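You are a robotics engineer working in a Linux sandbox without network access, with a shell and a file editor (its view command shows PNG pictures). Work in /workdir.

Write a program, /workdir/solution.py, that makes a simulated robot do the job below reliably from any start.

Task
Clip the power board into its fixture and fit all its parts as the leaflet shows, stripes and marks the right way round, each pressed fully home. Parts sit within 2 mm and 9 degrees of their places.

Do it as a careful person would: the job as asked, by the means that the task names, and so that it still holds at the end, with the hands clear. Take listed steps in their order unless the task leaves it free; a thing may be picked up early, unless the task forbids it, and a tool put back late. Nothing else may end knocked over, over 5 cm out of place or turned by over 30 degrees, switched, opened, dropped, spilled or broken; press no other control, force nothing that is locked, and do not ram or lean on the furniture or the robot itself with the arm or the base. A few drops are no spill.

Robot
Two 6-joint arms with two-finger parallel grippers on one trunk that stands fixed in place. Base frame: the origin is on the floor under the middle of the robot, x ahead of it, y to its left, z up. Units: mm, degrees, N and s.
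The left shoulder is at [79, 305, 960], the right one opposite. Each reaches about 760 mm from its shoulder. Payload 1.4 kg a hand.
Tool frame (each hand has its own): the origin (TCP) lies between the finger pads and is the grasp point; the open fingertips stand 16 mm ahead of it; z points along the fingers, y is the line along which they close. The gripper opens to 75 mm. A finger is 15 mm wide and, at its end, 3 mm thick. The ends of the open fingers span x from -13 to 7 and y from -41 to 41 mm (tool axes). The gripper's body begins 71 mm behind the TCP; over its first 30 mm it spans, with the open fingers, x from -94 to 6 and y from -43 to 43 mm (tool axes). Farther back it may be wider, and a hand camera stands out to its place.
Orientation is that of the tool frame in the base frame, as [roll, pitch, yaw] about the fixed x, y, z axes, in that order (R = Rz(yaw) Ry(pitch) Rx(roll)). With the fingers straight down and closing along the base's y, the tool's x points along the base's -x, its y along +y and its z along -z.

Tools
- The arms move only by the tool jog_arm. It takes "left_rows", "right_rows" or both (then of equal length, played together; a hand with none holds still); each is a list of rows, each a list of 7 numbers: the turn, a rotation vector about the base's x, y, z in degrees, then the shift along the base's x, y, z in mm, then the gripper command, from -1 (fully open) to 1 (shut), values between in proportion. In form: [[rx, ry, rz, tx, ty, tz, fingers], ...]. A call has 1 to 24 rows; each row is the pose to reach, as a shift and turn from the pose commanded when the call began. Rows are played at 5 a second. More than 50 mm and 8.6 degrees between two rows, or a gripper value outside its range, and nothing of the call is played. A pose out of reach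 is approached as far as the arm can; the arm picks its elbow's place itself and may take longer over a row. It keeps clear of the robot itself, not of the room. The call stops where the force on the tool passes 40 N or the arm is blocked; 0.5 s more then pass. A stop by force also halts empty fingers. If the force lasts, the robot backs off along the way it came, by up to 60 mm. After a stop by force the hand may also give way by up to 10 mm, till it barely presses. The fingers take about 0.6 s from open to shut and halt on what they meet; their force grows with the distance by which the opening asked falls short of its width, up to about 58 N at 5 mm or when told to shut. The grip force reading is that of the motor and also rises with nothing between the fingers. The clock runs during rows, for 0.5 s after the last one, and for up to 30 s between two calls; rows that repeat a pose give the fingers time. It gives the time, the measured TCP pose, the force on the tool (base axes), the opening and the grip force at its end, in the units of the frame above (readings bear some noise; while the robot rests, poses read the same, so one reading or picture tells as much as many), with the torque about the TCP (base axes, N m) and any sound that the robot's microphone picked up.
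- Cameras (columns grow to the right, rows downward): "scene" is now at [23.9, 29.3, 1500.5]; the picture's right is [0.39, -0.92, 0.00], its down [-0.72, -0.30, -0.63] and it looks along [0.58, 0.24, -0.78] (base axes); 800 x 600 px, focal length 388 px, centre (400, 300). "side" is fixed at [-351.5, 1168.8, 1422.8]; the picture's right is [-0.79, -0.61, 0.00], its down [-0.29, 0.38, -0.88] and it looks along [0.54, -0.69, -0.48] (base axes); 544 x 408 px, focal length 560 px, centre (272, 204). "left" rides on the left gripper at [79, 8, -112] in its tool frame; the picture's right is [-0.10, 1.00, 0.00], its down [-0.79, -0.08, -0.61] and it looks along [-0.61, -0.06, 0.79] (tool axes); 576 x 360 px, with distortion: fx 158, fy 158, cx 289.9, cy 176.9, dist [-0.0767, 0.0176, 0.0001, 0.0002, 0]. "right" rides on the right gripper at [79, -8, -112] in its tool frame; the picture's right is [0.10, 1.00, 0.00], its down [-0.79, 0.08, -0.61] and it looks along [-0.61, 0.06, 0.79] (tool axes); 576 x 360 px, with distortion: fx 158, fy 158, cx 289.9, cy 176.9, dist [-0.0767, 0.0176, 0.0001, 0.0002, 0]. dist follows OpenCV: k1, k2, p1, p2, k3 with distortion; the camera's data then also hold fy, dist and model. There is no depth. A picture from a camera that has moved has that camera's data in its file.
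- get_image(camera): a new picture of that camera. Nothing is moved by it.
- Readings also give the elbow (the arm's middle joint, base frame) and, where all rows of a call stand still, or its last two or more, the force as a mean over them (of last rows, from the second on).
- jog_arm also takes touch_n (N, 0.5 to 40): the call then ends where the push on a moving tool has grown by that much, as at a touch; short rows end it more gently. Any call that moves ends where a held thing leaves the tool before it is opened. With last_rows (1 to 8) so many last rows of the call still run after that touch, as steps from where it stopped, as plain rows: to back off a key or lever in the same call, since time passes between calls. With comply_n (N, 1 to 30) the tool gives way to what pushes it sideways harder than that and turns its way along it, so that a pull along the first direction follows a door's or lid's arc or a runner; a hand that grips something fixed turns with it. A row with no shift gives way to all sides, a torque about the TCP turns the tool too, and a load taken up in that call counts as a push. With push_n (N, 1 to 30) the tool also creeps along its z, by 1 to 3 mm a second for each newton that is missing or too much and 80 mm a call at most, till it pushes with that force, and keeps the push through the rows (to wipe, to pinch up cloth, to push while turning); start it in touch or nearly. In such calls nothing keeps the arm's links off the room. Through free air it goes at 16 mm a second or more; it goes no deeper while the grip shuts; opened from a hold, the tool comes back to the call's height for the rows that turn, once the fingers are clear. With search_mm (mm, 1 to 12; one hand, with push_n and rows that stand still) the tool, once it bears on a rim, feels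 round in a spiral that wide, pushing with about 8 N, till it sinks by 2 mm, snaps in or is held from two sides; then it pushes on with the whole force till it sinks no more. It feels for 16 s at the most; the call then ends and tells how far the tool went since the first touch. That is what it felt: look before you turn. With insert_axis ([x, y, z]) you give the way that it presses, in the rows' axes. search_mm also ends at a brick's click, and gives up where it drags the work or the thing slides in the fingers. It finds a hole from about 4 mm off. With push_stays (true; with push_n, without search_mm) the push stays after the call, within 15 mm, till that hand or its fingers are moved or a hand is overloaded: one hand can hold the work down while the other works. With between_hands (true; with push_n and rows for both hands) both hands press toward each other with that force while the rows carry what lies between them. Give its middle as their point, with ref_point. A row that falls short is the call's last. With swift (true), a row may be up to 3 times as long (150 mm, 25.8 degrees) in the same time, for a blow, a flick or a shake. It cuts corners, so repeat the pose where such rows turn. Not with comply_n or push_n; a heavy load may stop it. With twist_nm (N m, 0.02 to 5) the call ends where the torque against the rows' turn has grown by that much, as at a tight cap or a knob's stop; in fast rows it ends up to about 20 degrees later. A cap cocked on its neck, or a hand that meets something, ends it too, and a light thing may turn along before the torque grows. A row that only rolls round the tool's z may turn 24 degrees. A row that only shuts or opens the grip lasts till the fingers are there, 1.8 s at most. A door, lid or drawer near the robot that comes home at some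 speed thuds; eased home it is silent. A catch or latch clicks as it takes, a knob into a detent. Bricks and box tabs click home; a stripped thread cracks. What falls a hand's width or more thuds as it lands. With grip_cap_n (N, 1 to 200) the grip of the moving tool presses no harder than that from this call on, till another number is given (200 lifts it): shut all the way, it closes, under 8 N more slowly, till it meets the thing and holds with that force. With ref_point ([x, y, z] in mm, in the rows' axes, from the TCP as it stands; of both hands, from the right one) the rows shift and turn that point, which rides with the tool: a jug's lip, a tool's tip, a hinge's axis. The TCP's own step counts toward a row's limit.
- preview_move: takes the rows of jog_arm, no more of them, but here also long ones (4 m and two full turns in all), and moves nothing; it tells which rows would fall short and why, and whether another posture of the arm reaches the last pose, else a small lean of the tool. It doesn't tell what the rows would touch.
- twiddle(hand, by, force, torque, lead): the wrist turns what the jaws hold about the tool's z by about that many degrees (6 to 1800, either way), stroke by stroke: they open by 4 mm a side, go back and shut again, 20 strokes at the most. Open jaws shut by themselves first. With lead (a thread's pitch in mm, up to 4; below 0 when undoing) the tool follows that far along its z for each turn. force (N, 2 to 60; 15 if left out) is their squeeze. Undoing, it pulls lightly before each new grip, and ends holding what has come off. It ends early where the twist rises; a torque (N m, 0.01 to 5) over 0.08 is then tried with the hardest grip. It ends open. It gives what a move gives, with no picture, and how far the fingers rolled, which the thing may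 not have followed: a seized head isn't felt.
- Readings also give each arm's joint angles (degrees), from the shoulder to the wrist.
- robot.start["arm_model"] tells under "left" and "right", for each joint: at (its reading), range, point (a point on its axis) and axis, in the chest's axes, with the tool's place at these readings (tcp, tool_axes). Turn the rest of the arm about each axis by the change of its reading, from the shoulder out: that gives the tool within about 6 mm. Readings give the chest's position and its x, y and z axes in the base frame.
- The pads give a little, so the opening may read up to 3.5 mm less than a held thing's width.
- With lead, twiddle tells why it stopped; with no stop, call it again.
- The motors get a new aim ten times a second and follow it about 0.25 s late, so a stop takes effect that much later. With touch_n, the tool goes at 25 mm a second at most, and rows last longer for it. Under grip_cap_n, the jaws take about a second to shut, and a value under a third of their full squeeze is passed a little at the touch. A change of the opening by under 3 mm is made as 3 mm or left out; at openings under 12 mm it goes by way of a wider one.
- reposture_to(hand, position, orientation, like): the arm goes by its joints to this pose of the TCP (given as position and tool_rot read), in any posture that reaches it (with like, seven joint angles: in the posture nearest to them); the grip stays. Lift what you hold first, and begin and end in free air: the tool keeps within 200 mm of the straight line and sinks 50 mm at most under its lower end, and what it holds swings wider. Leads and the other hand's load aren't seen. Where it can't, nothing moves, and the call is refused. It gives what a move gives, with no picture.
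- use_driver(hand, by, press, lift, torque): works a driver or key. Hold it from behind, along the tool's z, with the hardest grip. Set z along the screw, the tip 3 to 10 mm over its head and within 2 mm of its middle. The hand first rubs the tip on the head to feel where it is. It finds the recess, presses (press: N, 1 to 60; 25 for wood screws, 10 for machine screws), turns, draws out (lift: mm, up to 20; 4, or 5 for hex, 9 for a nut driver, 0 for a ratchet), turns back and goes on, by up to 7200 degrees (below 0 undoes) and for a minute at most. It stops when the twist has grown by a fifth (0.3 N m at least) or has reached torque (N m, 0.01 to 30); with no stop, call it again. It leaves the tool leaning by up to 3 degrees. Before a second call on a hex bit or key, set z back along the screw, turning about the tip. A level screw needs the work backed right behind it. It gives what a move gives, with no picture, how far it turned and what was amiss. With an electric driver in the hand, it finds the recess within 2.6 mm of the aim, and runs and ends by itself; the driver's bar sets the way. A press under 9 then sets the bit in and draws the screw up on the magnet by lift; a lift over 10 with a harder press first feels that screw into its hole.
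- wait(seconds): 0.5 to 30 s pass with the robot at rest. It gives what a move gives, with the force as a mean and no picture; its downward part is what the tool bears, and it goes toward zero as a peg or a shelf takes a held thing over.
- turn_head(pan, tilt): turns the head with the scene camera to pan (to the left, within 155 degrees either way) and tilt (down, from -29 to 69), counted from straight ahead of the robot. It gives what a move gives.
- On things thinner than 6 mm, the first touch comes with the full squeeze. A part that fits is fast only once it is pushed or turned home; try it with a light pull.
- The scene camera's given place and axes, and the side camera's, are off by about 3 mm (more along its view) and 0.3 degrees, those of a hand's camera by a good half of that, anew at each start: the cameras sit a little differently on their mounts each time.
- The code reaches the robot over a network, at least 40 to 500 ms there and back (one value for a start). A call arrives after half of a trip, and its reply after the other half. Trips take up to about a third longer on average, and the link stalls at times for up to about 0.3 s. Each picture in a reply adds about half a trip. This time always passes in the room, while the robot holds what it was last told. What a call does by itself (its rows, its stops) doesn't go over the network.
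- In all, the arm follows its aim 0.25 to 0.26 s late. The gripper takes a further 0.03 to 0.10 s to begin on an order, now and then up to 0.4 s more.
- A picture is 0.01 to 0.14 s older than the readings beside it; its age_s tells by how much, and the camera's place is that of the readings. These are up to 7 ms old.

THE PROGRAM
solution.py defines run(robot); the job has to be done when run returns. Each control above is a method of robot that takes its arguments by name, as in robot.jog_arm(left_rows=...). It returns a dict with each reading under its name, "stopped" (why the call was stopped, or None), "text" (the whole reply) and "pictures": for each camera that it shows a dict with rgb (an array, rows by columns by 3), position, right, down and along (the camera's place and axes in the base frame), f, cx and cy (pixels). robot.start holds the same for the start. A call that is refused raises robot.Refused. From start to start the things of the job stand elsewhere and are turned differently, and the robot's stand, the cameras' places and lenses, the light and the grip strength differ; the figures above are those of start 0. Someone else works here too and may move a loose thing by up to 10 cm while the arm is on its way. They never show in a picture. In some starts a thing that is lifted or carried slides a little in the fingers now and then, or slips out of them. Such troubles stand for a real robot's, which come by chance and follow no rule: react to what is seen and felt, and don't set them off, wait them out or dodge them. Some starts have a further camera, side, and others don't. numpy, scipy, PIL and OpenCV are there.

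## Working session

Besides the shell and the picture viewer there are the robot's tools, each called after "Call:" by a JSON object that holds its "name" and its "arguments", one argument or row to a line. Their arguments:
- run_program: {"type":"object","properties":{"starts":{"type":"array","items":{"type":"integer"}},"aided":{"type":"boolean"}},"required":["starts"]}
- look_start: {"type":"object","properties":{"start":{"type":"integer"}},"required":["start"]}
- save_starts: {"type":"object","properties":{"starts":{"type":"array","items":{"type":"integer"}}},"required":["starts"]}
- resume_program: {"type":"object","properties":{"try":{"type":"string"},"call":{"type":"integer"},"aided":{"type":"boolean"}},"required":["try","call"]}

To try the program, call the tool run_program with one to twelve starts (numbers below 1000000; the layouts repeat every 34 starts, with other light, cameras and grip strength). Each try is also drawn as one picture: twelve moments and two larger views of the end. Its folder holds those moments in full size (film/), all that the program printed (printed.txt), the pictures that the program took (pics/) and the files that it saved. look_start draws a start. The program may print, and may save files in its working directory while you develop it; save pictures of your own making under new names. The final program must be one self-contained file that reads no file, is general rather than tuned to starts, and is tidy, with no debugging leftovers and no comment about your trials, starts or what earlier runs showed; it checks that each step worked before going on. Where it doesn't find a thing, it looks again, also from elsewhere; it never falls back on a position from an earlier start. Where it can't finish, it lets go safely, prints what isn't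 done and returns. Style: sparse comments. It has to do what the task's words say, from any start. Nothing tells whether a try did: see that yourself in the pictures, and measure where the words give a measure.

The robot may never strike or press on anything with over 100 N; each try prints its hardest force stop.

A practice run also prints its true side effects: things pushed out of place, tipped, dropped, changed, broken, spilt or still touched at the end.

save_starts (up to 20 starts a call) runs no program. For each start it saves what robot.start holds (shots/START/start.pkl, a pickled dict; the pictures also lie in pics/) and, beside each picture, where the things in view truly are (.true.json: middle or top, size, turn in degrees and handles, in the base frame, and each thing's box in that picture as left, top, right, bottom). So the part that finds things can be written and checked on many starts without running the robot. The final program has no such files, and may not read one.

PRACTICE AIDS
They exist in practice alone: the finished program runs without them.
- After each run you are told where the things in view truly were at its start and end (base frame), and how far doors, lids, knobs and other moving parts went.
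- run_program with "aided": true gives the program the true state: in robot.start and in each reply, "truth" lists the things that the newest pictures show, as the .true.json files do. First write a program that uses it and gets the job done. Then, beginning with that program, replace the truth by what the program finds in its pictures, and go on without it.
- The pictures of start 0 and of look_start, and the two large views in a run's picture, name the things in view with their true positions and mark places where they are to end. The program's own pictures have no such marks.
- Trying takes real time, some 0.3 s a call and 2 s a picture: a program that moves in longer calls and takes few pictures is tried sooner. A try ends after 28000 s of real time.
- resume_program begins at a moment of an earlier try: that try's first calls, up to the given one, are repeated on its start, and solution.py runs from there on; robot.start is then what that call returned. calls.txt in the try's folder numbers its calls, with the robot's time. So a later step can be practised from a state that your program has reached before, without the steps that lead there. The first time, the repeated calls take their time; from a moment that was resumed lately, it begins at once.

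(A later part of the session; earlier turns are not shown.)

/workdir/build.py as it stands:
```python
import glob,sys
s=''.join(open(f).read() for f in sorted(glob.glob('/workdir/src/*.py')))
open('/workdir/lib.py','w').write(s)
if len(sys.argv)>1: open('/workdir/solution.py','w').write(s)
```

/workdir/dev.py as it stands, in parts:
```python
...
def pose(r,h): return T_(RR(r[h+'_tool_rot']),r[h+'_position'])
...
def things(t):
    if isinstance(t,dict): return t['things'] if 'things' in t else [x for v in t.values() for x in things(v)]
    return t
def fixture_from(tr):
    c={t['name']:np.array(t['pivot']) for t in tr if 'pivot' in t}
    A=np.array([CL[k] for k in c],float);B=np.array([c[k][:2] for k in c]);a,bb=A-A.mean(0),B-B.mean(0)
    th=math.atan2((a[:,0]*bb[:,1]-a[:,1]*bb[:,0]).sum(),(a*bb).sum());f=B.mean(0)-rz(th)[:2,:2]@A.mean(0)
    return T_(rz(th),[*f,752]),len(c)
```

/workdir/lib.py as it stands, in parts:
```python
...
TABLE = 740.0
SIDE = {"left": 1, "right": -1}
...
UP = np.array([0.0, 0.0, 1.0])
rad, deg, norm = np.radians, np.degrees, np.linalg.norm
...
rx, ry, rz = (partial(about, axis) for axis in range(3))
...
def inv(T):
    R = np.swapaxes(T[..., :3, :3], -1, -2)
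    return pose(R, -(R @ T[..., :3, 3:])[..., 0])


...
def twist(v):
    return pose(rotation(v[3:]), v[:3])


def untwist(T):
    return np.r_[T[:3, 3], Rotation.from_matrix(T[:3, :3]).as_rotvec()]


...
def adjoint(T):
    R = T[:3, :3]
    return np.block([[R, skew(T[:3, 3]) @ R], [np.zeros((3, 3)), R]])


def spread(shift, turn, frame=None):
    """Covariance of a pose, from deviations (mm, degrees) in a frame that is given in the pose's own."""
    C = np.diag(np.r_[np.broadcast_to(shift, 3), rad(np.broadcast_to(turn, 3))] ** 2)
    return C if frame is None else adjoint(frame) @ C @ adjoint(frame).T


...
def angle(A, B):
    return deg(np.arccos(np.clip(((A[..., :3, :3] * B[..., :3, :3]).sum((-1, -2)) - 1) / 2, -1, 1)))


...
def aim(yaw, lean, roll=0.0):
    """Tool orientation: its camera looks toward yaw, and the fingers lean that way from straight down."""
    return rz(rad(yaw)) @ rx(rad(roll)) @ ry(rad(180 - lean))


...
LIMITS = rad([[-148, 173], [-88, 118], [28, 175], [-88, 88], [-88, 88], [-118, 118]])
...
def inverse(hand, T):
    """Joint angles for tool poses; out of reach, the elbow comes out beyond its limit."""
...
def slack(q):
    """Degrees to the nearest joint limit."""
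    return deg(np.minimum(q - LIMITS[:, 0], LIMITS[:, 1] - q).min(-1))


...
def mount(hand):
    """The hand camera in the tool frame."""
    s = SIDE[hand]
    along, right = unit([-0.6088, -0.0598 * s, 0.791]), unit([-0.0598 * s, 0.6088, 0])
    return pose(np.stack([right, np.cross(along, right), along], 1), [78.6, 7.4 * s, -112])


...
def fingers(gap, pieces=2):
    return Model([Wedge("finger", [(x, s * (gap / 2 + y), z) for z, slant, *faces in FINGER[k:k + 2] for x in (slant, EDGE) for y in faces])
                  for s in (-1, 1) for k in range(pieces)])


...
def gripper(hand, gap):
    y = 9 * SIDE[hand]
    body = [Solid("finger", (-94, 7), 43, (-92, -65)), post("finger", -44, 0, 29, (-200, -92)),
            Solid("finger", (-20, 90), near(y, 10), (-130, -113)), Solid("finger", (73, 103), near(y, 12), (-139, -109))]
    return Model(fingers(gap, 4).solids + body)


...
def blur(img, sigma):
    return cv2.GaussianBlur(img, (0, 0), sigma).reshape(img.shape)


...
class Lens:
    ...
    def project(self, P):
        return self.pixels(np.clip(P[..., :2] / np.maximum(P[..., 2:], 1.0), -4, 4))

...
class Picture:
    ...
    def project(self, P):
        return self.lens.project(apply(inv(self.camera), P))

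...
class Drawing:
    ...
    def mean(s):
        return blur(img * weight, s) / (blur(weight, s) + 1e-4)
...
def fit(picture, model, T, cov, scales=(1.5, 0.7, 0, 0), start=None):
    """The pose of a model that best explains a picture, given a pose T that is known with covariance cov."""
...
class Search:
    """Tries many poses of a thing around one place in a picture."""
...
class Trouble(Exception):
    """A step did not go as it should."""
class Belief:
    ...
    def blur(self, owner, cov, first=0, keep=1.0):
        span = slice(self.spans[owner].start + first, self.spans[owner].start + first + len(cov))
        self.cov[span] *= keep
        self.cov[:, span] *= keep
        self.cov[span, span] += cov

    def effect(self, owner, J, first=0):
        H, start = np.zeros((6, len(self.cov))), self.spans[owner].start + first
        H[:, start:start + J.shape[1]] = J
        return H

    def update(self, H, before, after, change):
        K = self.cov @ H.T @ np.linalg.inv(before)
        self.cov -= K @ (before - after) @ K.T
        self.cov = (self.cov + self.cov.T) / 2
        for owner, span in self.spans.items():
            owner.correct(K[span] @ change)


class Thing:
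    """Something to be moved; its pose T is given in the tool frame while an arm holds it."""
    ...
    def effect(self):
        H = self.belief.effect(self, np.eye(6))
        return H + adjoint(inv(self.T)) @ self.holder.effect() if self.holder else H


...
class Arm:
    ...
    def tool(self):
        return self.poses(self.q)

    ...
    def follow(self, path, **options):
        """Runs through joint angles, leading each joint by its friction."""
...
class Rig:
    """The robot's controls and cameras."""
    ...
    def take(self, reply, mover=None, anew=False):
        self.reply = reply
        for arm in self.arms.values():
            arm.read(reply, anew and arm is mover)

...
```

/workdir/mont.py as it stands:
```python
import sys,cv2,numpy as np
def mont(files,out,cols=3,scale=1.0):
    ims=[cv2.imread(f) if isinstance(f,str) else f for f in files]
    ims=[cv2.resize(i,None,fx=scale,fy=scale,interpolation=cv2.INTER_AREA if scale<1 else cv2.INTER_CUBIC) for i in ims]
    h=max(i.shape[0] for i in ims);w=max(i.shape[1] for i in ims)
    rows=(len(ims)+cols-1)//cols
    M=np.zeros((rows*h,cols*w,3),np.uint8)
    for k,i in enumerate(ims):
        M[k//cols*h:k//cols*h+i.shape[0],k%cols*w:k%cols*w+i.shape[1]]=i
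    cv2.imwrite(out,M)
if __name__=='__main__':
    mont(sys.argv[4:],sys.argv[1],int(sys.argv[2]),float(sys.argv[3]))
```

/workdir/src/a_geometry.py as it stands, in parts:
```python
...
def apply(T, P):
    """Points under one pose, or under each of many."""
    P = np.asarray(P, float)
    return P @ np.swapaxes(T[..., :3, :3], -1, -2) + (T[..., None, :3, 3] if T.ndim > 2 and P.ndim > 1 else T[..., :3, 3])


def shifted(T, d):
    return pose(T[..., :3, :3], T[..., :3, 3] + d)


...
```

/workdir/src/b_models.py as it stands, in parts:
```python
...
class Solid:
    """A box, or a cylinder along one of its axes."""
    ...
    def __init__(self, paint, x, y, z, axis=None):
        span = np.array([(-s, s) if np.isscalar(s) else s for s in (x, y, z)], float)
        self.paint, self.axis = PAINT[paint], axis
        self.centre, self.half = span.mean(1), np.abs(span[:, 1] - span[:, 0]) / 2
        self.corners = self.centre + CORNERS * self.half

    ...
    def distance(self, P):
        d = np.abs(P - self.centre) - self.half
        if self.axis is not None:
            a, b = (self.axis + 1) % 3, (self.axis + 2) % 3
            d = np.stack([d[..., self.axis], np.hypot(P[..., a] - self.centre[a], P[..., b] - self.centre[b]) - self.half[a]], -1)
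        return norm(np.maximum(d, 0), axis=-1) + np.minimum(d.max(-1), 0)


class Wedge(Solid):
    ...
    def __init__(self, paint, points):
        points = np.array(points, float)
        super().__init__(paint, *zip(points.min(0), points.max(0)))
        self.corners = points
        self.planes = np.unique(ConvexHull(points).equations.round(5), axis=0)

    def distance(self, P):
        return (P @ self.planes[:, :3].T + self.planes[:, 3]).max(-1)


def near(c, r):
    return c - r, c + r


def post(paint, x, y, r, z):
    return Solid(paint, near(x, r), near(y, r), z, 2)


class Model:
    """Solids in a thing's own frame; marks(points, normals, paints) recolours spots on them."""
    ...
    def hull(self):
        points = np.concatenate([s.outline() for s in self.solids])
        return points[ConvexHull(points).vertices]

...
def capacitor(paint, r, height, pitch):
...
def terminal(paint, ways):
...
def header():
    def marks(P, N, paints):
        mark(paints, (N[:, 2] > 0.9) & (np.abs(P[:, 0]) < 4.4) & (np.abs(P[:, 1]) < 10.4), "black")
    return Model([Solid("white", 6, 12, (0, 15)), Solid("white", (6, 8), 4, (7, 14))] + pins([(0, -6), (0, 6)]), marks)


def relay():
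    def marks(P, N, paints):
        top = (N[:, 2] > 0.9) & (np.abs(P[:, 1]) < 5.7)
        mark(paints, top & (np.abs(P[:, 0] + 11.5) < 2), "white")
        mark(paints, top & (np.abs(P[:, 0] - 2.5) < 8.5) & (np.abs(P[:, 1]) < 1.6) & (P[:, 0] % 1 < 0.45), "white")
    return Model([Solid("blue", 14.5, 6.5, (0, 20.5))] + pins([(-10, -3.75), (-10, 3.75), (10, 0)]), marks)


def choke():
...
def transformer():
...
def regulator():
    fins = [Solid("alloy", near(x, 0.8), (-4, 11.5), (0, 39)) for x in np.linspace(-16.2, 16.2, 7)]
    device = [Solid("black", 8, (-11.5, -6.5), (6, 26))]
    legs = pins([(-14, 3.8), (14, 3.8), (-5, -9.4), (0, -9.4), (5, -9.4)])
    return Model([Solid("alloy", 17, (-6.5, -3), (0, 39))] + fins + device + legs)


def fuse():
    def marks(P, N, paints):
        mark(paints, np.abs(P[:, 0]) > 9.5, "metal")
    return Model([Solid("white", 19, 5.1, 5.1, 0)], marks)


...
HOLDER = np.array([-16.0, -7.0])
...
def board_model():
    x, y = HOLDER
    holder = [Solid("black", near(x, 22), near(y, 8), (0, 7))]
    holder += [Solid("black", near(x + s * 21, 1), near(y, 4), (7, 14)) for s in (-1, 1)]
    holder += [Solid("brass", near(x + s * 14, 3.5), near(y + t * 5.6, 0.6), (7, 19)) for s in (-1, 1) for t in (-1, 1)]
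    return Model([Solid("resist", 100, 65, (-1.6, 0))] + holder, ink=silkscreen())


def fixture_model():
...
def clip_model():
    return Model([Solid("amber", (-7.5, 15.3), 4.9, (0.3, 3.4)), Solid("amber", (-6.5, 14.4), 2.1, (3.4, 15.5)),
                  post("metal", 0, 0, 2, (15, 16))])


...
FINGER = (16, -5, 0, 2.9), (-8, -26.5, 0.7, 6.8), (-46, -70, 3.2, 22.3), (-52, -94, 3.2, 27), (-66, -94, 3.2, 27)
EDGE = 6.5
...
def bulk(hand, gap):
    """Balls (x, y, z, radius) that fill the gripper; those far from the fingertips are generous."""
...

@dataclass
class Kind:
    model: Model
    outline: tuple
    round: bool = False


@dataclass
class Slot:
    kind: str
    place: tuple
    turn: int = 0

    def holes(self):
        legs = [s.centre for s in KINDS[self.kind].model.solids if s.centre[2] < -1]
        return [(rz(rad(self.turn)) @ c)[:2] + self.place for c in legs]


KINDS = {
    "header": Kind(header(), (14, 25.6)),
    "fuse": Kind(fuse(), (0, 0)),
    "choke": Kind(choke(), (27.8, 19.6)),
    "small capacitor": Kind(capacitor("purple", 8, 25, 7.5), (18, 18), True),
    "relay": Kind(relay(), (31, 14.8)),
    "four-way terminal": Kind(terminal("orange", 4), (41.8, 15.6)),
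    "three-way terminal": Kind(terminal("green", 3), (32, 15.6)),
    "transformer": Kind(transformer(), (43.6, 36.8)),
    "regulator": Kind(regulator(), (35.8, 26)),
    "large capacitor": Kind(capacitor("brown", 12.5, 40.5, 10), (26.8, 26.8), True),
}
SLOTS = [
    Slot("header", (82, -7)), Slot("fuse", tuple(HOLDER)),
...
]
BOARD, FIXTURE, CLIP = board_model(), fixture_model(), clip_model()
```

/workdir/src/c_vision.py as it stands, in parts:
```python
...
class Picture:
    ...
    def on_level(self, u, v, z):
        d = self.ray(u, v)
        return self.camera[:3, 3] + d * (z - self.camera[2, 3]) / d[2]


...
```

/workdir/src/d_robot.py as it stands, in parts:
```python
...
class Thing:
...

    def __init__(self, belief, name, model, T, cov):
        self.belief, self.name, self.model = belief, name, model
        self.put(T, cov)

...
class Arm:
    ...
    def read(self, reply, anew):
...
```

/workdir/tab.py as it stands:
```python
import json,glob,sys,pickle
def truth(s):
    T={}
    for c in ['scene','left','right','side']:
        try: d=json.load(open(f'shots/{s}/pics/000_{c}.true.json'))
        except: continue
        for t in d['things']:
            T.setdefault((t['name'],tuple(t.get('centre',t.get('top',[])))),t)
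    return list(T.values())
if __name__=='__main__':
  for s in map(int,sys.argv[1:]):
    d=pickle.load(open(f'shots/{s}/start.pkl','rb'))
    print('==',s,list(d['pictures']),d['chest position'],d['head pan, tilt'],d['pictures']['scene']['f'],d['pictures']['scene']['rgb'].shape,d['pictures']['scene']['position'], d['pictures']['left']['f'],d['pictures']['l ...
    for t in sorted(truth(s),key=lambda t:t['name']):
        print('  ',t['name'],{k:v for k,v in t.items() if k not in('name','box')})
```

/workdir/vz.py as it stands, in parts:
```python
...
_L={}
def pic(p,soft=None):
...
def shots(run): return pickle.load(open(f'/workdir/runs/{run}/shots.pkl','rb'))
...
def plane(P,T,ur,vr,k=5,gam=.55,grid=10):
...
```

View /workdir/v/a.png

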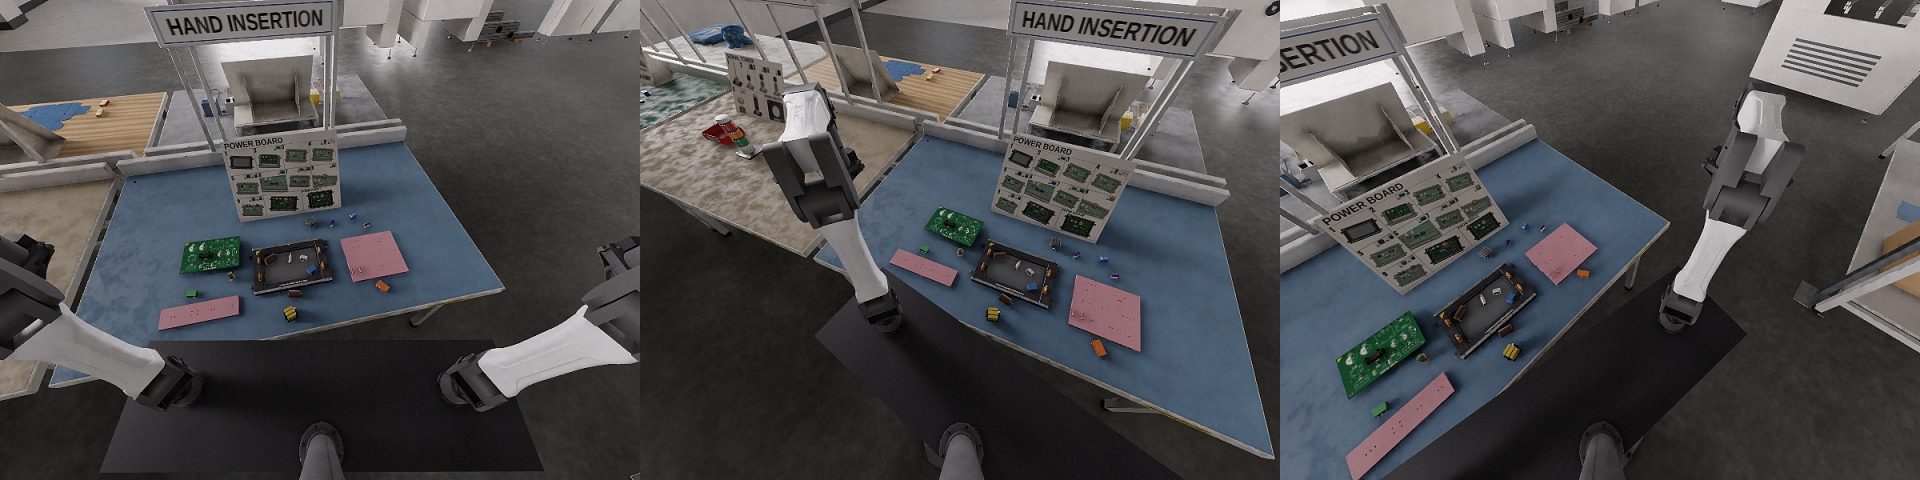

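```bash
cd /workdir && cat > t18.py <<'E'
from vz import *
from dev import fixture_from
from tab import truth
S=[pic(p) for p in shots('009_start22') if p['tag']=='survey']
for k,u,v in ((0,320,340),(0,100,471),(0,543,470),(1,815-640,336),(2,1745-1280,332),(2,1708-1280,266)): print(S[k].on_level(u/.8,v/.8,893))
F=pose(rz(rad(11.3-90)),[440,106,752])
for k,u,v in ((0,239,221),(0,341,214),(1,993-640,217),(1,1097-640,243)): print(apply(inv(F),S[k].on_level(u/.8,v/.8,740)))
ims=[]
for s in range(34):
    d=pickle.load(open(f'shots/{s}/start.pkl','rb'));p=d['pictures']['scene'];P=pic(p)
    tr=truth(s);F,n=fixture_from(tr)
    if n>1: ims.append(plane(P,shifted(F,[0,0,-12]),(-450,450),(-300,400),.4,.8,100))
mont(ims[:15],'v/a.png',5)
E
rm -f v/*.png; OMP_NUM_THREADS=1 python t18.py
```

```text
[155.84  -0.75 893.  ]
[-71.02 402.77 893.  ]
[ -69.13 -410.34  893.  ]
[-71.91 405.08 893.  ]
[ -67.43 -414.54  893.  ]
[ 105.2  -483.39  893.  ]
[-178.33  245.74  -12.  ]
[238.61 201.07 -12.  ]
[-151.48  211.52  -12.  ]
[254.55 247.96 -12.  ]
```

View /workdir/v/a.png

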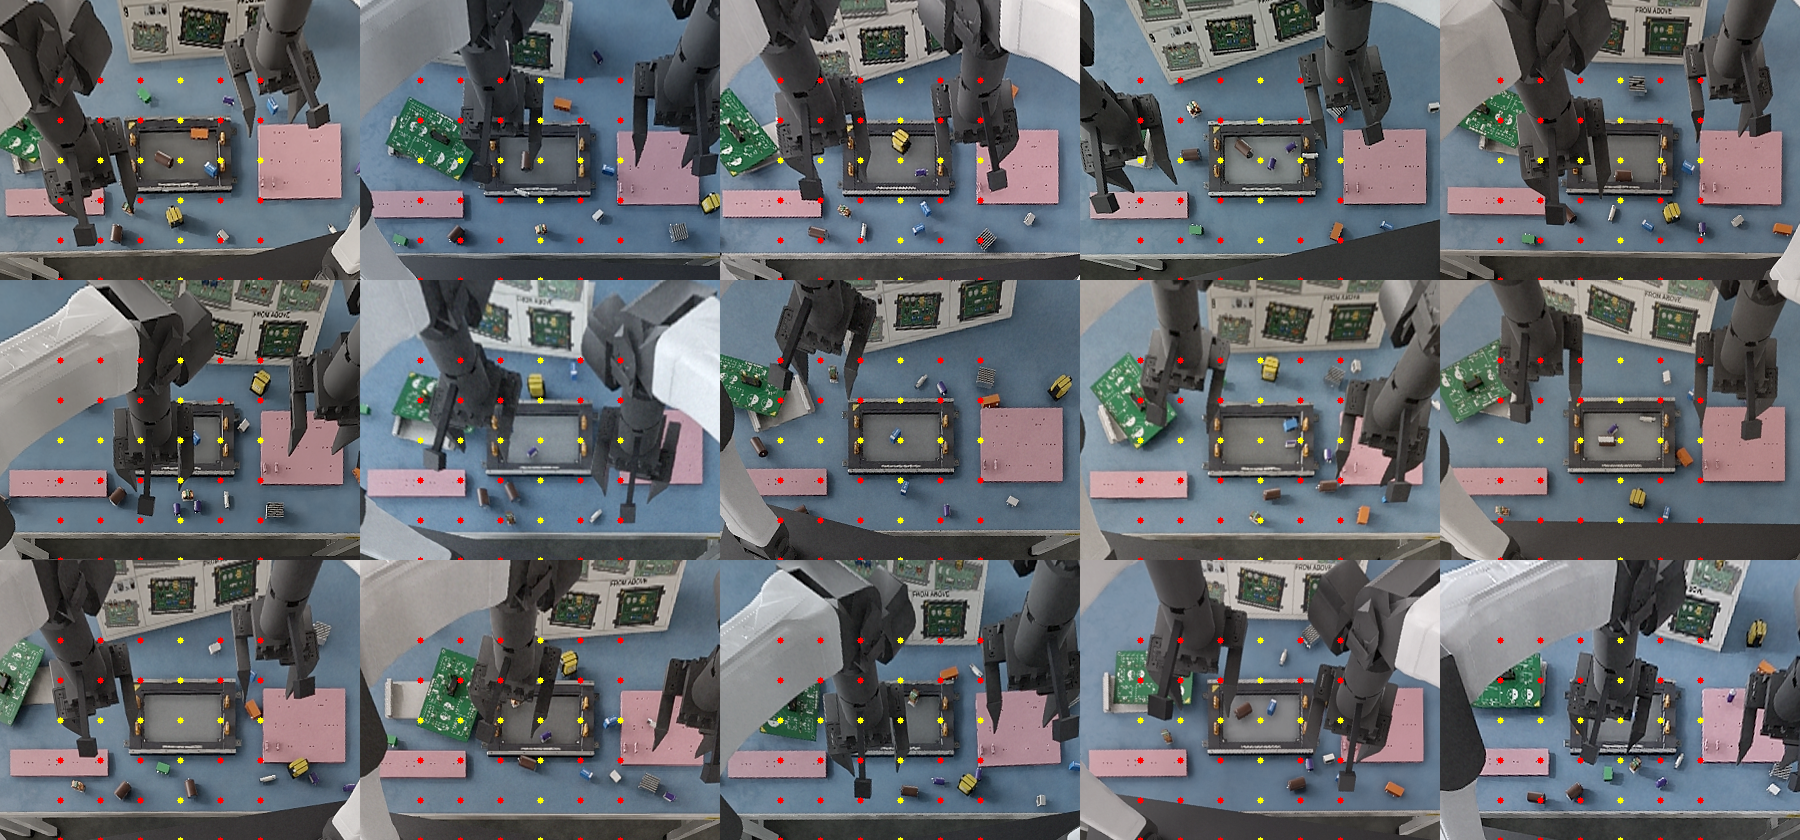

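```bash
cd /workdir
python - <<'E'
p='/workdir/src/b_models.py'; s=open(p).read()
i=s.index('@dataclass\nclass Kind');j=s.index('@dataclass\nclass Slot')
s=s[:i]+'''@dataclass
class Pinch:
    """Two opposite faces to grip: those of a box across one axis. Round ones go round the part's long axis."""
    axis: int
    x: object
    y: object
    z: object
    round: bool = False


@dataclass(eq=False)
class Kind:
    model: Model
    outline: tuple
    pinches: tuple
    round: bool = False


'''+s[j:]
i=s.index('KINDS = {');j=s.index('SLOTS = [')
s=s[:i]+'''KINDS = {
    "header": Kind(header(), (14, 25.6), (Pinch(1, 6, 12, (0, 15)), Pinch(0, (-6, 8), 4, (7, 14)))),
    "fuse": Kind(fuse(), (0, 0), (Pinch(1, 17, 5.1, 1.5, True),)),
    "choke": Kind(choke(), (27.8, 19.6), (Pinch(1, 10, 7.5, (6, 26)), Pinch(0, 12.5, 7, (12, 18)))),
    "small capacitor": Kind(capacitor("purple", 8, 25, 7.5), (18, 18), (Pinch(1, 1.5, 8, (0, 25), True),), True),
    "relay": Kind(relay(), (31, 14.8), (Pinch(1, 14.5, 6.5, (0, 20.5)), Pinch(0, 14.5, 6.5, (0, 20.5)))),
    "four-way terminal": Kind(terminal("orange", 4), (41.8, 15.6), (Pinch(1, 20, 7, (0, 18)), Pinch(0, 20, 7, (0, 18)))),
    "three-way terminal": Kind(terminal("green", 3), (32, 15.6), (Pinch(1, 15, 7, (0, 18)), Pinch(0, 15, 7, (0, 18)))),
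    "transformer": Kind(transformer(), (43.6, 36.8), (Pinch(1, 9, 17, (5, 27)), Pinch(0, 21, 6, (0, 32.5)))),
    "regulator": Kind(regulator(), (35.8, 26), (Pinch(0, 17, (-6.5, 11.5), (0, 39)), Pinch(1, 8, 11.5, (6, 26)))),
    "large capacitor": Kind(capacitor("brown", 12.5, 40.5, 10), (26.8, 26.8), (Pinch(1, 1.5, 12.5, (0, 40.5), True),), True),
}
'''+s[j:]
s=s.replace('''BOARD, FIXTURE, CLIP = board_model(), fixture_model(), clip_model()''','''BOARD = Kind(board_model(), (0, 0), tuple(Pinch(axis, near(HOLDER[0], 22), near(HOLDER[1], 8), (0, 7)) for axis in (0, 1)))
PIVOTS = list(itertools.product((-109, 109), (-28, 28)))
FIXTURE, CLIP = fixture_model(), clip_model()
OPEN_FIXTURE = Model(FIXTURE.solids + [Solid("amber", near(x, s.half[1]), y + np.sign(y) * np.array(near(s.centre[0], s.half[0])),
                                             near(s.centre[2], s.half[2])) for x, y in PIVOTS for s in CLIP.solids[:2]], FIXTURE.marks)
PLINTH = Model([Solid("black", (-75, 158), 412, (878, 895)), post("black", 0, 0, 110, (0, 880)), post("black", -46, 0, 45, (890, 1450))]
               + [post("black", 60, y, 55, (890, 1000)) for y in (-300, 300)])''')
open(p,'w').write(s)
p='/workdir/src/d_robot.py'; s=open(p).read()
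s=s.replace('''    def __init__(self, belief, name, model, T, cov):
        self.belief, self.name, self.model = belief, name, model
''','''    def __init__(self, belief, name, kind, T, cov):
        self.belief, self.name, self.kind, self.model = belief, name, kind, kind.model
''')
open(p,'w').write(s)
E
cat > src/e_grasps.py <<'E'


# ---------------------------------------------------------------- room and grasps

def clearance(poses, balls, obstacles, most=30.0):
    """How far balls that ride on each of some poses stay from the obstacles, up to a most."""
    P = apply(poses, balls[:, :3]).reshape(-1, 3).astype(np.float32)
    radii = np.tile(balls[:, 3], len(poses))
    gaps = np.full(len(P), most)
    for model, T in obstacles:
        Q = apply(inv(T), P)
        close = np.flatnonzero((np.abs(Q - model.box.centre) - model.box.half).max(1) - radii < gaps)
        if len(close):
            gaps[close] = np.minimum(gaps[close], model.distance(Q[close]) - radii[close])
    return gaps.reshape(len(poses), -1).min(1) if len(poses) else gaps


def height(poses, balls):
    return (poses[:, 2, :3] @ balls[:, :3].T - balls[:, 3]).min(1) + poses[:, 2, 3] - TABLE


def rim(model, T):
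    """Small balls on the edges of a thing."""
    P = np.concatenate([model.hull[::len(model.hull) // 24 + 1], model.box.corners * 0.5 + model.middle * 0.5])
    if model.box.half.max() > 50:
        P = np.concatenate([P, [(x, y, -0.8) for x in np.linspace(-100, 100, 11) for y in np.linspace(-65, 65, 8)]])
    return np.c_[apply(T, P), np.zeros(len(P))]


@dataclass
class Grasps:
    """Tool poses in a part's frame, the part's width there, and how weakly each holds."""
    T: np.ndarray
    width: np.ndarray
    weakness: np.ndarray

    def __getitem__(self, which):
        return Grasps(self.T[which], self.width[which], self.weakness[which])

    def __len__(self):
        return len(self.T)

    @staticmethod
    def join(sets):
        return Grasps(*(np.concatenate([getattr(s, name) for s in sets]) for name in ("T", "width", "weakness")))

    def room(self, hand, T, obstacles, spare, most=8.0):
        """Clearance of the gripper, opened by some spare, at a part that lies at T; the table counts as well."""
        gaps, tips = np.zeros(len(self)), np.zeros(len(self))
        for width in np.unique(self.width):
            same = self.width == width
            poses = T @ self.T[same]
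            balls = bulk(hand, int(width + spare))
            gaps[same], tips[same] = clearance(poses, balls, obstacles, most), height(poses, balls)
        return gaps, tips


def weakness(kind, pinch, T):
    """From 0 for a full grip to over 1 for one that can't be trusted."""
    face = Solid("black", pinch.x, pinch.y, pinch.z)
    u, v = (pinch.axis + 1) % 3, (pinch.axis + 2) % 3
    steps = np.linspace(-0.92, 0.92, 12)
    spots = np.tile(face.centre, (144, 1))
    spots[:, [u, v]] += np.array(list(itertools.product(steps, steps))) * face.half[[u, v]]
    x, _, z = np.moveaxis(apply(inv(T), spots), -1, 0)
    touch = (z < 16) & (z > -4) & (x < EDGE) & (x > FINGER[0][1] + 0.9 * (z - 16))
    count = touch.sum(1) + 1e-6
    centre = touch @ spots / count[:, None]
    reach = np.sqrt(np.maximum(touch @ (spots * spots).sum(1) / count - (centre * centre).sum(1), 1e-6))
    narrow = min(face.half[u], face.half[v])
    area = count / 36 * face.half[u] * face.half[v] * max(3.5 / narrow, 1)
    off = norm((centre - kind.model.middle)[:, [k for k in (u, v) if k != 2]], axis=1) * (kind is not BOARD)
    return (2.0 / reach) ** 2 + (35 / area) ** 2 + (off / 9) ** 2


@lru_cache(None)
def grasps(kind):
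    """Ways to hold a part; round parts are held across their y axis here."""
    sets = []
    for pinch in kind.pinches:
        face = Solid("black", pinch.x, pinch.y, pinch.z)
        a, u, v = pinch.axis, (pinch.axis + 1) % 3, (pinch.axis + 2) % 3
        spans = [np.linspace(-r, r, int(np.clip(r / 1.4, 3, 5)) * 2 + 1) for r in np.maximum(face.half[[u, v]] - 1, 6)]
        turn, flip, du, dv = (g.ravel() for g in np.meshgrid(rad(np.arange(0, 360, 10)), (-1, 1), *spans))
        y, z = flip[:, None] * np.eye(3)[a], np.outer(np.cos(turn), np.eye(3)[u]) + np.outer(np.sin(turn), np.eye(3)[v])
        x = np.cross(y, z)
        tip = face.centre + np.outer(du, np.eye(3)[u]) + np.outer(dv, np.eye(3)[v])
        T = pose(np.stack([x, y, z], -1), tip - 16 * z - 0.75 * x)
        found = Grasps(T, np.full(len(T), round(2 * face.half[a])), weakness(kind, pinch, T))
        sets.append(found[(found.weakness < 1.2) & (((tip - face.centre) * z).sum(1) < 9)])
    return Grasps.join(sets)
E
python build.py; cat > t19.py <<'E'
from vz import *
for n,K in list(KINDS.items())+[('board',BOARD)]:
    t=time.time();g=grasps(K);print(n,len(g),[(w,int((g.width==w).sum()),np.percentile(g.weakness[g.width==w],[0,25,50,75]).round(2)) for w in np.unique(g.width)],round(time.time()-t,2))
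E
OMP_NUM_THREADS=1 python t19.py
```

```text
header 5176 [(np.int64(14), 1464, array([0.82, 0.82, 0.85, 0.97])), (np.int64(24), 3712, array([0.17, 0.28, 0.42, 0.66]))] 0.06
fuse 1764 [(np.int64(10), 1764, array([0.09, 0.39, 0.64, 0.93]))] 0.03
choke 8304 [(np.int64(15), 5888, array([0.09, 0.22, 0.4 , 0.68])), (np.int64(25), 2416, array([0.33, 0.43, 0.59, 0.83]))] 0.06
small capacitor 3380 [(np.int64(16), 3380, array([0.12, 0.26, 0.41, 0.66]))] 0.02
relay 9124 [(np.int64(13), 4188, array([0.07, 0.27, 0.53, 0.84])), (np.int64(29), 4936, array([0.11, 0.22, 0.36, 0.6 ]))] 0.06
four-way terminal 7564 [(np.int64(14), 2444, array([0.06, 0.24, 0.49, 0.75])), (np.int64(40), 5120, array([0.12, 0.23, 0.37, 0.62]))] 0.05
three-way terminal 9120 [(np.int64(14), 4000, array([0.07, 0.27, 0.53, 0.84])), (np.int64(30), 5120, array([0.12, 0.23, 0.37, 0.62]))] 0.05
transformer 10624 [(np.int64(34), 6144, array([0.09, 0.21, 0.37, 0.63])), (np.int64(42), 4480, array([0.08, 0.18, 0.31, 0.54]))] 0.06
regulator 11330 [(np.int64(23), 6236, array([0.1 , 0.22, 0.36, 0.62])), (np.int64(34), 5094, array([0.07, 0.2 , 0.37, 0.67]))] 0.06
large capacitor 3096 [(np.int64(25), 3096, array([0.08, 0.18, 0.32, 0.56]))] 0.02
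board 6732 [(np.int64(16), 3276, array([0.08, 0.2 , 0.31, 0.52])), (np.int64(44), 3456, array([0.25, 0.37, 0.53, 0.77]))] 0.04
```

```bash
cd /workdir && cat > src/f_cell.py <<'E'


# ---------------------------------------------------------------- the bench: looking and moving about

class View:
    """A picture from a hand's camera, good until something moves."""

    def __init__(self, bench, arm):
        self.bench, self.arm, self.shot = bench, arm, bench.rig.picture(arm.hand)

    def picture(self, thing=None):
        return Picture(self.shot.lens, self.shot.rgb, self.arm.tool @ self.arm.seat, self.bench.in_the_way(thing))

    def expect(self, thing, T):
        """How the errors shift a thing against the camera, and how unsure that makes its place in the picture."""
        arm, belief = self.arm, self.bench.belief
        camera = adjoint(inv(arm.seat)) @ arm.effect() + belief.effect(arm, np.eye(6), 18)
        H = thing.effect() - adjoint(inv(T) @ arm.tool @ arm.seat) @ camera
        middle = thing.model.middle
        sight = apply(inv(T) @ arm.tool @ arm.seat, (0, 0, 0)) - middle
        size = thing.model.box.half.max()
        noise = spread(0.15, 0.08 + 8 / size, pose(None, middle))
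        noise[:3, :3] += np.outer(sight, sight) * (0.15 / size) ** 2
        return H, H @ belief.cov @ H.T + noise

    def measure(self, thing, start=None):
        picture, T = self.picture(thing), thing.world
        H, cov = self.expect(thing, T)
        corners, root = thing.model.box.corners, np.linalg.cholesky(cov)
        moves = np.array([picture.project(apply(T @ twist(d), corners)) - picture.project(apply(T, corners)) for d in root.T])
        doubt = np.median(np.sqrt((moves ** 2).sum((0, 2))))
        if doubt > 6 and start is None and thing.model.box.half.max() > 50:
            search = Search(picture, thing.middle, 170, 60)
            start = next((found for _, found in search.best(thing.model, [T @ pose(rz(a)) for a in (-0.1, 0, 0.1)], 1)), T)
        scales = [s for s in (4, 2.5, 1.5, 0.8) if s < doubt and s < 0.12 * thing.model.box.half.max()] + [0, 0]
        return fit(picture, thing.model, T, cov, scales, start)

    def accept(self, thing, found):
        H, cov = self.expect(thing, thing.world)
        self.bench.belief.update(H, cov, found.cov, untwist(inv(thing.world) @ found.T))

    def observe(self, thing, least=0.5):
        found = self.measure(thing)
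        if found.match >= least:
            self.accept(thing, found)
        self.bench.note(self, thing, found)
        return found.match >= least


def parking(hand):
    s = SIDE[hand]
    return inverse(hand, pose(aim(75 * s, 10), (150, 610 * s, 1000)))


class Bench:
    """The arms among the things on the table."""

    def __init__(self, robot):
        self.rig = Rig(robot)
        self.arms, self.belief = self.rig.arms, self.rig.belief
        self.fixture, self.board, self.parts, self.furniture, self.clips = None, None, [], [], {}

    def note(self, view, thing, found):
        pass

    def held(self, arm):
        return next((thing for thing in [self.board] + self.parts if thing and thing.holder is arm), None)

    def loose(self, *skip):
        return [(thing.model, thing.world) for thing in [self.board] + self.parts if thing and thing not in skip]

    def clip_poses(self):
        return [(CLIP, self.fixture.T @ pose(rz(turn), (*pivot, 0))) for pivot, turn in self.clips.items()]

    def hands(self, *skip):
        return [(gripper(arm.hand, round(arm.gap)), arm.tool) for arm in self.arms.values() if arm not in skip]

    def in_the_way(self, thing):
        """What may hide a thing from a camera."""
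        if thing is self.fixture:
            return self.hands() + self.loose()
        return self.hands() + self.loose(thing, self.board) + (self.clip_poses() if thing is self.board else [])

    def obstacles(self, *skip):
        bolted = [(FIXTURE, self.fixture.T)] + self.clip_poses() if self.fixture else []
        return [(PLINTH, np.eye(4))] + self.furniture + bolted + self.loose(*skip)

    def room(self, arm, poses):
        """Clearance of a hand and its load at some poses."""
        load, balls = self.held(arm), bulk(arm.hand, round(max(arm.gap, arm.opening)))
        if load:
            balls = np.r_[balls, rim(load.model, load.T)]
        obstacles = self.obstacles(load) + self.hands(arm)
        return np.minimum(clearance(poses, balls, obstacles, 40.0), height(poses, balls))

    def route(self, arm, goal):
        """Rows that lead to some joint angles over everything, slower where there is little room."""
        start, end, best = arm.tool, arm.poses(goal), None
        for rise, fall in ((0, 0), (40, 0), (0, 40), (40, 40), (90, 90), (150, 150)):
            stops = [arm.q] + [arm.joints(shifted(T, h * UP)) for T, h in ((start, rise), (end, fall)) if h] + [goal]
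            stops = np.clip(stops, *LIMITS.T)
            path = np.concatenate([stops[:1]] + [np.linspace(a, b, int(deg(np.abs(b - a).max()) / 2) + 5)[1:] for a, b in zip(stops, stops[1:])])
            poses = arm.poses(path)
            room, P = self.room(arm, poses), poses[:, :3, 3]
            need = np.minimum(np.minimum(room[0] + 0.3 * norm(P - P[0], axis=1), room[-1] + 0.3 * norm(P - P[-1], axis=1)) - 2, 25)
            if best is None or (room - need).min() > best[0]:
                best = (room - need).min(), path, poses, room
            if best[0] >= 0:
                break
        _, path, poses, room = best
        pace = np.clip(1.2 * room[1:], 10, 42)
        rows = np.r_[0, np.cumsum(np.maximum(norm(np.diff(poses[:, :3, 3], axis=0), axis=1), 6 * angle(poses[1:], poses[:-1])) / pace + 1e-6)]
        at = np.linspace(0, rows[-1], math.ceil(rows[-1]) + 1)[1:]
        return np.stack([np.interp(at, rows, q) for q in path.T], 1)

    def travel(self, arm, goal, opening=None):
        """Takes a hand to a pose, or to joint angles."""
        goal = goal if goal.ndim == 1 else arm.joints(goal)
        arm.opening = arm.opening if opening is None else opening
        path = self.route(arm, goal)
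        if not arm.follow([*path, goal]):
            raise Trouble(f"the {arm.hand} arm was stopped on its way")
        moved = np.abs(path[-1] - path[max(len(path) - 3, 0)]) > rad(1)
        arm.droop = np.clip(arm.droop + 0.15 * moved * (goal - arm.q), -0.008, 0.008)

    def park(self, arm):
        if np.abs(arm.q - parking(arm.hand)).max() > 0.1:
            self.travel(arm, parking(arm.hand))

    def viewpoints(self, arm, place, distance, yaws, leans, rolls=(0,), off=12):
        """Reachable tool poses from which the camera sees a place, clear of the fingers or between them."""
        radial = deg(math.atan2(place[1] - 300 * SIDE[arm.hand], place[0] - 60))
        yaw, lean, roll = (g.ravel() for g in np.meshgrid(np.add(yaws, radial), leans, rolls))
        R = aim(yaw, lean, roll)
        poses = pose(R, place - R @ (mount(arm.hand)[:3, 3] + distance * (ry(rad(-off)) @ UP)))
        poses = poses[slack(arm.joints(poses)) > 6]
        return poses[self.room(arm, poses) > 25] if len(poses) else poses

    def seat_camera(self, arm):
        """Finds how the camera sits, and how sharp it is, from its view of the open fingers."""
        view, cov = View(self, arm), self.belief.cov[self.belief.spans[arm], self.belief.spans[arm]][18:, 18:]
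        shot, model = view.shot, fingers(round(arm.gap))
        picture = Picture(shot.lens, shot.rgb, arm.seat, [(Model([Solid("black", (-100, 30), 80, (-90, -38))]), np.eye(4))])
        J = -adjoint(arm.seat)
        cov = J @ cov @ J.T + spread(0.1, 0.03)
        found = fit(picture, model, np.eye(4), cov, (2, 1, 0, 0))
        if found.match > 0.6:
            self.belief.update(self.belief.effect(arm, J, 18), cov, found.cov, untwist(found.T))
            self.focus(Picture(shot.lens, shot.rgb, picture.camera, picture.others), model, found.T)
        return found.match > 0.6

    @staticmethod
    def focus(picture, model, T):
        def match(softness):
            picture.lens.softness = softness
            return fit(picture, model, T, spread(0.2, 0.05), (0,)).match
        picture.lens.softness = max((0.45, 0.6, 0.75, 0.9, 1.1, 1.35), key=match)

    def calibrate(self, arm):
        """Learns an arm's errors by looking at the fixture from several sides."""
        place = self.fixture.T[:3, 3]
        poses = np.concatenate([self.viewpoints(arm, place, d, range(-75, 76, 25), (-10, 10, 30, 50), (-20, 0, 20)) for d in (240, 330)])
        joints = arm.joints(poses[poses[:, 2, 3] > TABLE + 120])
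        picks = [int(np.argmin(norm(joints - joints.mean(0), axis=1)))]
        while len(picks) < min(7, len(joints)):
            picks.append(int(np.argmax(norm(joints[:, None] - joints[picks], axis=2).min(1))))
        seated, seen, first = False, 0, picks[0]
        while picks:
            pick = first if first in picks else min(picks, key=lambda k: np.abs(joints[k] - arm.q).max())
            picks.remove(pick)
            self.travel(arm, joints[pick], 75)
            seated = seated or self.seat_camera(arm)
            seen += View(self, arm).observe(self.fixture, 0.45)
            if seen < 3:
                self.belief.blur(arm, spread(2.0, 0.2))
        if seen < 4:
            raise Trouble(f"the {arm.hand} camera can't make out the fixture")
E
cat > exp.py <<'E'
import sys; sys.path.insert(0,'/workdir')
from lib import *
import pickle,time
from dev import fixture_from,things
np.set_printoptions(precision=2,suppress=True,linewidth=200)
NAME={'signal header':'header','cartridge fuse':'fuse','ring choke':'choke','board relay':'relay','finned regulator':'regulator'}
def tw(T): return untwist(T)*[1,1,1,57.3,57.3,57.3]
def show(c,size=260,gam=.7):
    ims=[c.seen,np.where(c.free[...,None],c.drawn,0)]
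    k=size/max(c.seen.shape[:2]); ims=[(255*(i.clip(0,255)/255)**gam).astype(np.uint8) for i in ims]
    return np.hstack([cv2.resize(i[::-1,::-1,::-1],None,fx=k,fy=k,interpolation=cv2.INTER_CUBIC) for i in ims])
class Dev(Bench):
    n=0
    def log(s,*a):
        with open('log.txt','a') as f: print(f"{s.rig.reply['t']:.0f}",*a,file=f)
    def note(s,view,thing,found):
        s.n+=1
        s.log('see',s.n,view.arm.hand,thing.name,round(found.match,2))
        if found.last: cv2.imwrite(f'fit{s.n:03d}.jpg',show(found.last))
        p=view.picture(thing)
        pickle.dump(dict(name=thing.name,hand=view.arm.hand,rgb=p.rgb,f=p.lens.f,centre=p.lens.centre,dist=p.lens.dist,soft=p.lens.softness,camera=p.camera,T=thing.world,match=found.match,
            tools=[(a.hand,a.gap,a.tool) for a in s.arms.values()],held=thing.holder and thing.holder.hand),open(f'fit{s.n:03d}.pkl','wb'))
    def truth(s,cam='scene'):
        return things(s.rig.robot.get_image(camera=cam)['truth'])
    def state(s):
        return dict(err={h:(a.errors,a.droop,a.lag,a.order,a.opening) for h,a in s.arms.items()},cov=s.belief.cov,soft={k:l.softness for k,l in s.rig.lenses.items()})
def setup(robot):
    b=Dev(robot)
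    for a in b.arms.values(): b.park(a)
    b.rig.take(robot.turn_head(pan=0,tilt=58))
    r=robot.get_image(camera='scene');tr=things(r['truth']);F,n=fixture_from(things(robot.start['truth'])+tr)
    b.fixture=Thing(b.belief,'fixture',Kind(OPEN_FIXTURE,(0,0),()),F,spread(.01,.001))
    b.clips={p:np.sign(p[1])*math.pi/2 for p in PIVOTS}
    return b,tr
E
cat > solution.py <<'E'
import sys; sys.path.insert(0,'/workdir')
from exp import *
def run(robot):
    b,tr=setup(robot)
    for a in b.arms.values():
        t=time.process_time()
        b.calibrate(a)
        b.log(a.hand,a.errors*np.r_[1,1,1,[57.3]*9,1,1,1,[57.3]*3,1,1,1,[57.3]*3],b.rig.lenses[a.hand].softness,deg(a.droop),time.process_time()-t)
        V=b.viewpoints(a,b.fixture.T[:3,3],170,(-60,-30,0,30),(15,30,45))
        for T in V[::3]:
            b.travel(a,T);v=View(b,a);e=v.measure(b.fixture);b.log('check',round(e.match,2),tw(inv(b.fixture.T)@e.T),'miss',a.tool[:3,3]-T[:3,3]);v.accept(b.fixture,e)
        b.park(a)
    pickle.dump(b.state(),open('state.pkl','wb'))
E
python build.py
```

```text
(no output)
```

Call:
{"name": "run_program", "arguments": {
  "starts": [17],
  "aided": true
}}

```text
start 17: the program crashed; ended at 78 s after 41 calls; force stops 0; side effects: none; picture: runs/011_start17/film.png
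truly, at the start (base frame, mm): power board middle [608.0, 369.0, 764.0], turned -36.0 degrees; signal header middle [605.0, -150.0, 746.0], turned 17.0 degrees; small capacitor middle [217.0, -422.0, 748.0], turned 177.0 degrees; small capacitor middle [251.0, -343.0, 748.0], turned -71.0 degrees; board relay middle [574.0, -304.0, 753.0], turned 47.0 degrees; board relay middle [525.0, -223.0, 753.0], turned -139.0 degrees; ring choke middle [318.0, 232.0, 756.0], turned -114.0 degrees; transformer middle [280.0, -301.0, 760.0], turned -69.0 degrees; three-way terminal middle [331.0, 23.0, 747.0], turned 63.0 degrees; four-way terminal middle [442.0, -216.0, 747.0], turned 20.0 degrees; large capacitor middle [274.0, -38.0, 752.0], turned -55.0 degrees; large capacitor middle [296.0, 126.0, 752.0], turned -107.0 degrees; finned regulator middle [599.0, -404.0, 751.0], turned -30.0 degrees; cartridge fuse middle [270.0, -229.0, 745.0], turned 95.0 degrees; front right swing clip middle [402.0, -147.0, 759.0], turned to 0.0 degrees (shut 0.0, open 90.0); front left swing clip middle [435.0, 68.0, 759.0], turned to 0.0 degrees (shut 0.0, open 90.0)
truly, at the end (base frame, mm): power board middle [608.0, 369.0, 764.0], turned -36.0 degrees; signal header middle [605.0, -150.0, 746.0], turned 17.0 degrees; small capacitor middle [217.0, -422.0, 748.0], turned 177.0 degrees; small capacitor middle [251.0, -343.0, 748.0], turned -71.0 degrees; board relay middle [574.0, -304.0, 753.0], turned 47.0 degrees; board relay middle [525.0, -223.0, 753.0], turned -139.0 degrees; ring choke middle [318.0, 232.0, 756.0], turned -114.0 degrees; transformer middle [280.0, -301.0, 760.0], turned -69.0 degrees; three-way terminal middle [331.0, 23.0, 747.0], turned 63.0 degrees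; four-way terminal middle [442.0, -216.0, 747.0], turned 20.0 degrees; large capacitor middle [274.0, -38.0, 752.0], turned -55.0 degrees; large capacitor middle [296.0, 126.0, 752.0], turned -107.0 degrees; finned regulator middle [599.0, -404.0, 751.0], turned -30.0 degrees; cartridge fuse middle [270.0, -229.0, 745.0], turned 95.0 degrees; front left swing clip middle [435.0, 68.0, 759.0], turned to 0.0 degrees (shut 0.0, open 90.0); back left swing clip middle [498.0, 59.0, 759.0], turned to 0.0 degrees (shut 0.0, open 90.0)
truly, parts that move: front right swing clip turns from 0 (shut) to 90 (open) degrees: 0 at the start, 0 to 0 on the way, 0 at the end; front left swing clip turns from 0 (shut) to 90 (open) degrees: 0 at the start, 0 to 0 on the way, 0 at the end; back right swing clip turns from 0 (shut) to 90 (open) degrees: 0 at the start, 0 to 0 on the way, 0 at the end; back left swing clip turns from 0 (shut) to 90 (open) degrees: 0 at the start, 0 to 0 on the way, 0 at the end
Traceback (most recent call last):
  File "solution.py", line 7, in run
    b.calibrate(a)
    ~~~~~~~~~~~^^^
  File "/workdir/lib.py", line 1341, in calibrate
    raise Trouble(f"the {arm.hand} camera can't make out the fixture")
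lib.Trouble: the right camera can't make out the fixture
```

```bash
cd /workdir && cat $(ls -d runs/* | tail -1)/log.txt
```

```text
14 see 1 left fixture 0.73
18 see 2 left fixture 0.84
21 see 3 left fixture 0.83
24 see 4 left fixture 0.84
26 see 5 left fixture 0.85
32 see 6 left fixture 0.89
34 see 7 left fixture 0.87
34 left [ 6.05  5.04  6.81  0.57 -0.94 -0.2  -0.52 -0.29  1.03 -0.48 -1.99  0.47  0.38  0.13  0.21 -0.01  0.1   0.07 -1.54 -1.22  1.17 -0.02 -0.06 -0.1 ] 1.1 [-0.01 -0.05 -0.11 -0.02  0.    0.01] 1.8512585039999998
40 check 0.85 [ 1.71  0.07 -0.83 -0.02 -0.32  0.52] miss [-1.49 -0.89  0.58]
43 check 0.69 [-1.4  -1.04  0.95 -0.3   0.26 -0.15] miss [-0.12 -3.   -2.12]
46 check 0.67 [-0.22 -0.58  1.18 -0.26 -1.33 -0.23] miss [-0.02 -0.74 -0.49]
56 see 8 right fixture 0.0
59 see 9 right fixture 0.0
63 see 10 right fixture 0.0
67 see 11 right fixture 0.0
70 see 12 right fixture 0.0
72 see 13 right fixture 0.0
78 see 14 right fixture 0.0
```

```bash
cd /workdir && wc -l lib.py src/*; cat >> vz.py <<'E'
def fitpic(run,n):
    d=pickle.load(open(f'/workdir/runs/{run}/fit{n:03d}.pkl','rb'))
    key=('f',tuple(d['centre']))
    if key not in _L: _L[key]=Lens(dict(f=d['f'],cx=d['centre'][0]+.5,cy=d['centre'][1]+.5,dist=d['dist'],rgb=d['rgb']))
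    _L[key].softness=d['soft']
    return Picture(_L[key],d['rgb'],d['camera'],[(gripper(h,round(g)),T) for h,g,T in d['tools']]),d
E
cat > t20.py <<'E'
from vz import *
ims=[cv2.imread(f'runs/011_start17/fit{n:03d}.jpg') for n in(1,3,6)]
for n in (8,9,10):
    P,d=fitpic('011_start17',n);ims.append(P.rgb[::-1,::-1,::-1]);print(d['camera'][:3,3],d['soft'],d['tools'][1][2][:3,3])
mont(ims,'v/a.png',3)
E
rm -f v/*.png; OMP_NUM_THREADS=1 python t20.py
```

```text
  1341 lib.py
   171 src/a_geometry.py
   356 src/b_models.py
   346 src/c_vision.py
   200 src/d_robot.py
    91 src/e_grasps.py
   177 src/f_cell.py
  2682 total
[ 312.   -131.93  927.88] 0.75 [411.91 -57.24 870.84]
[ 235.32 -248.43  899.59] 0.75 [ 343.57 -164.43  893.08]
[ 346.79  -89.76 1058.3 ] 0.75 [359.98 -22.15 939.67]
```

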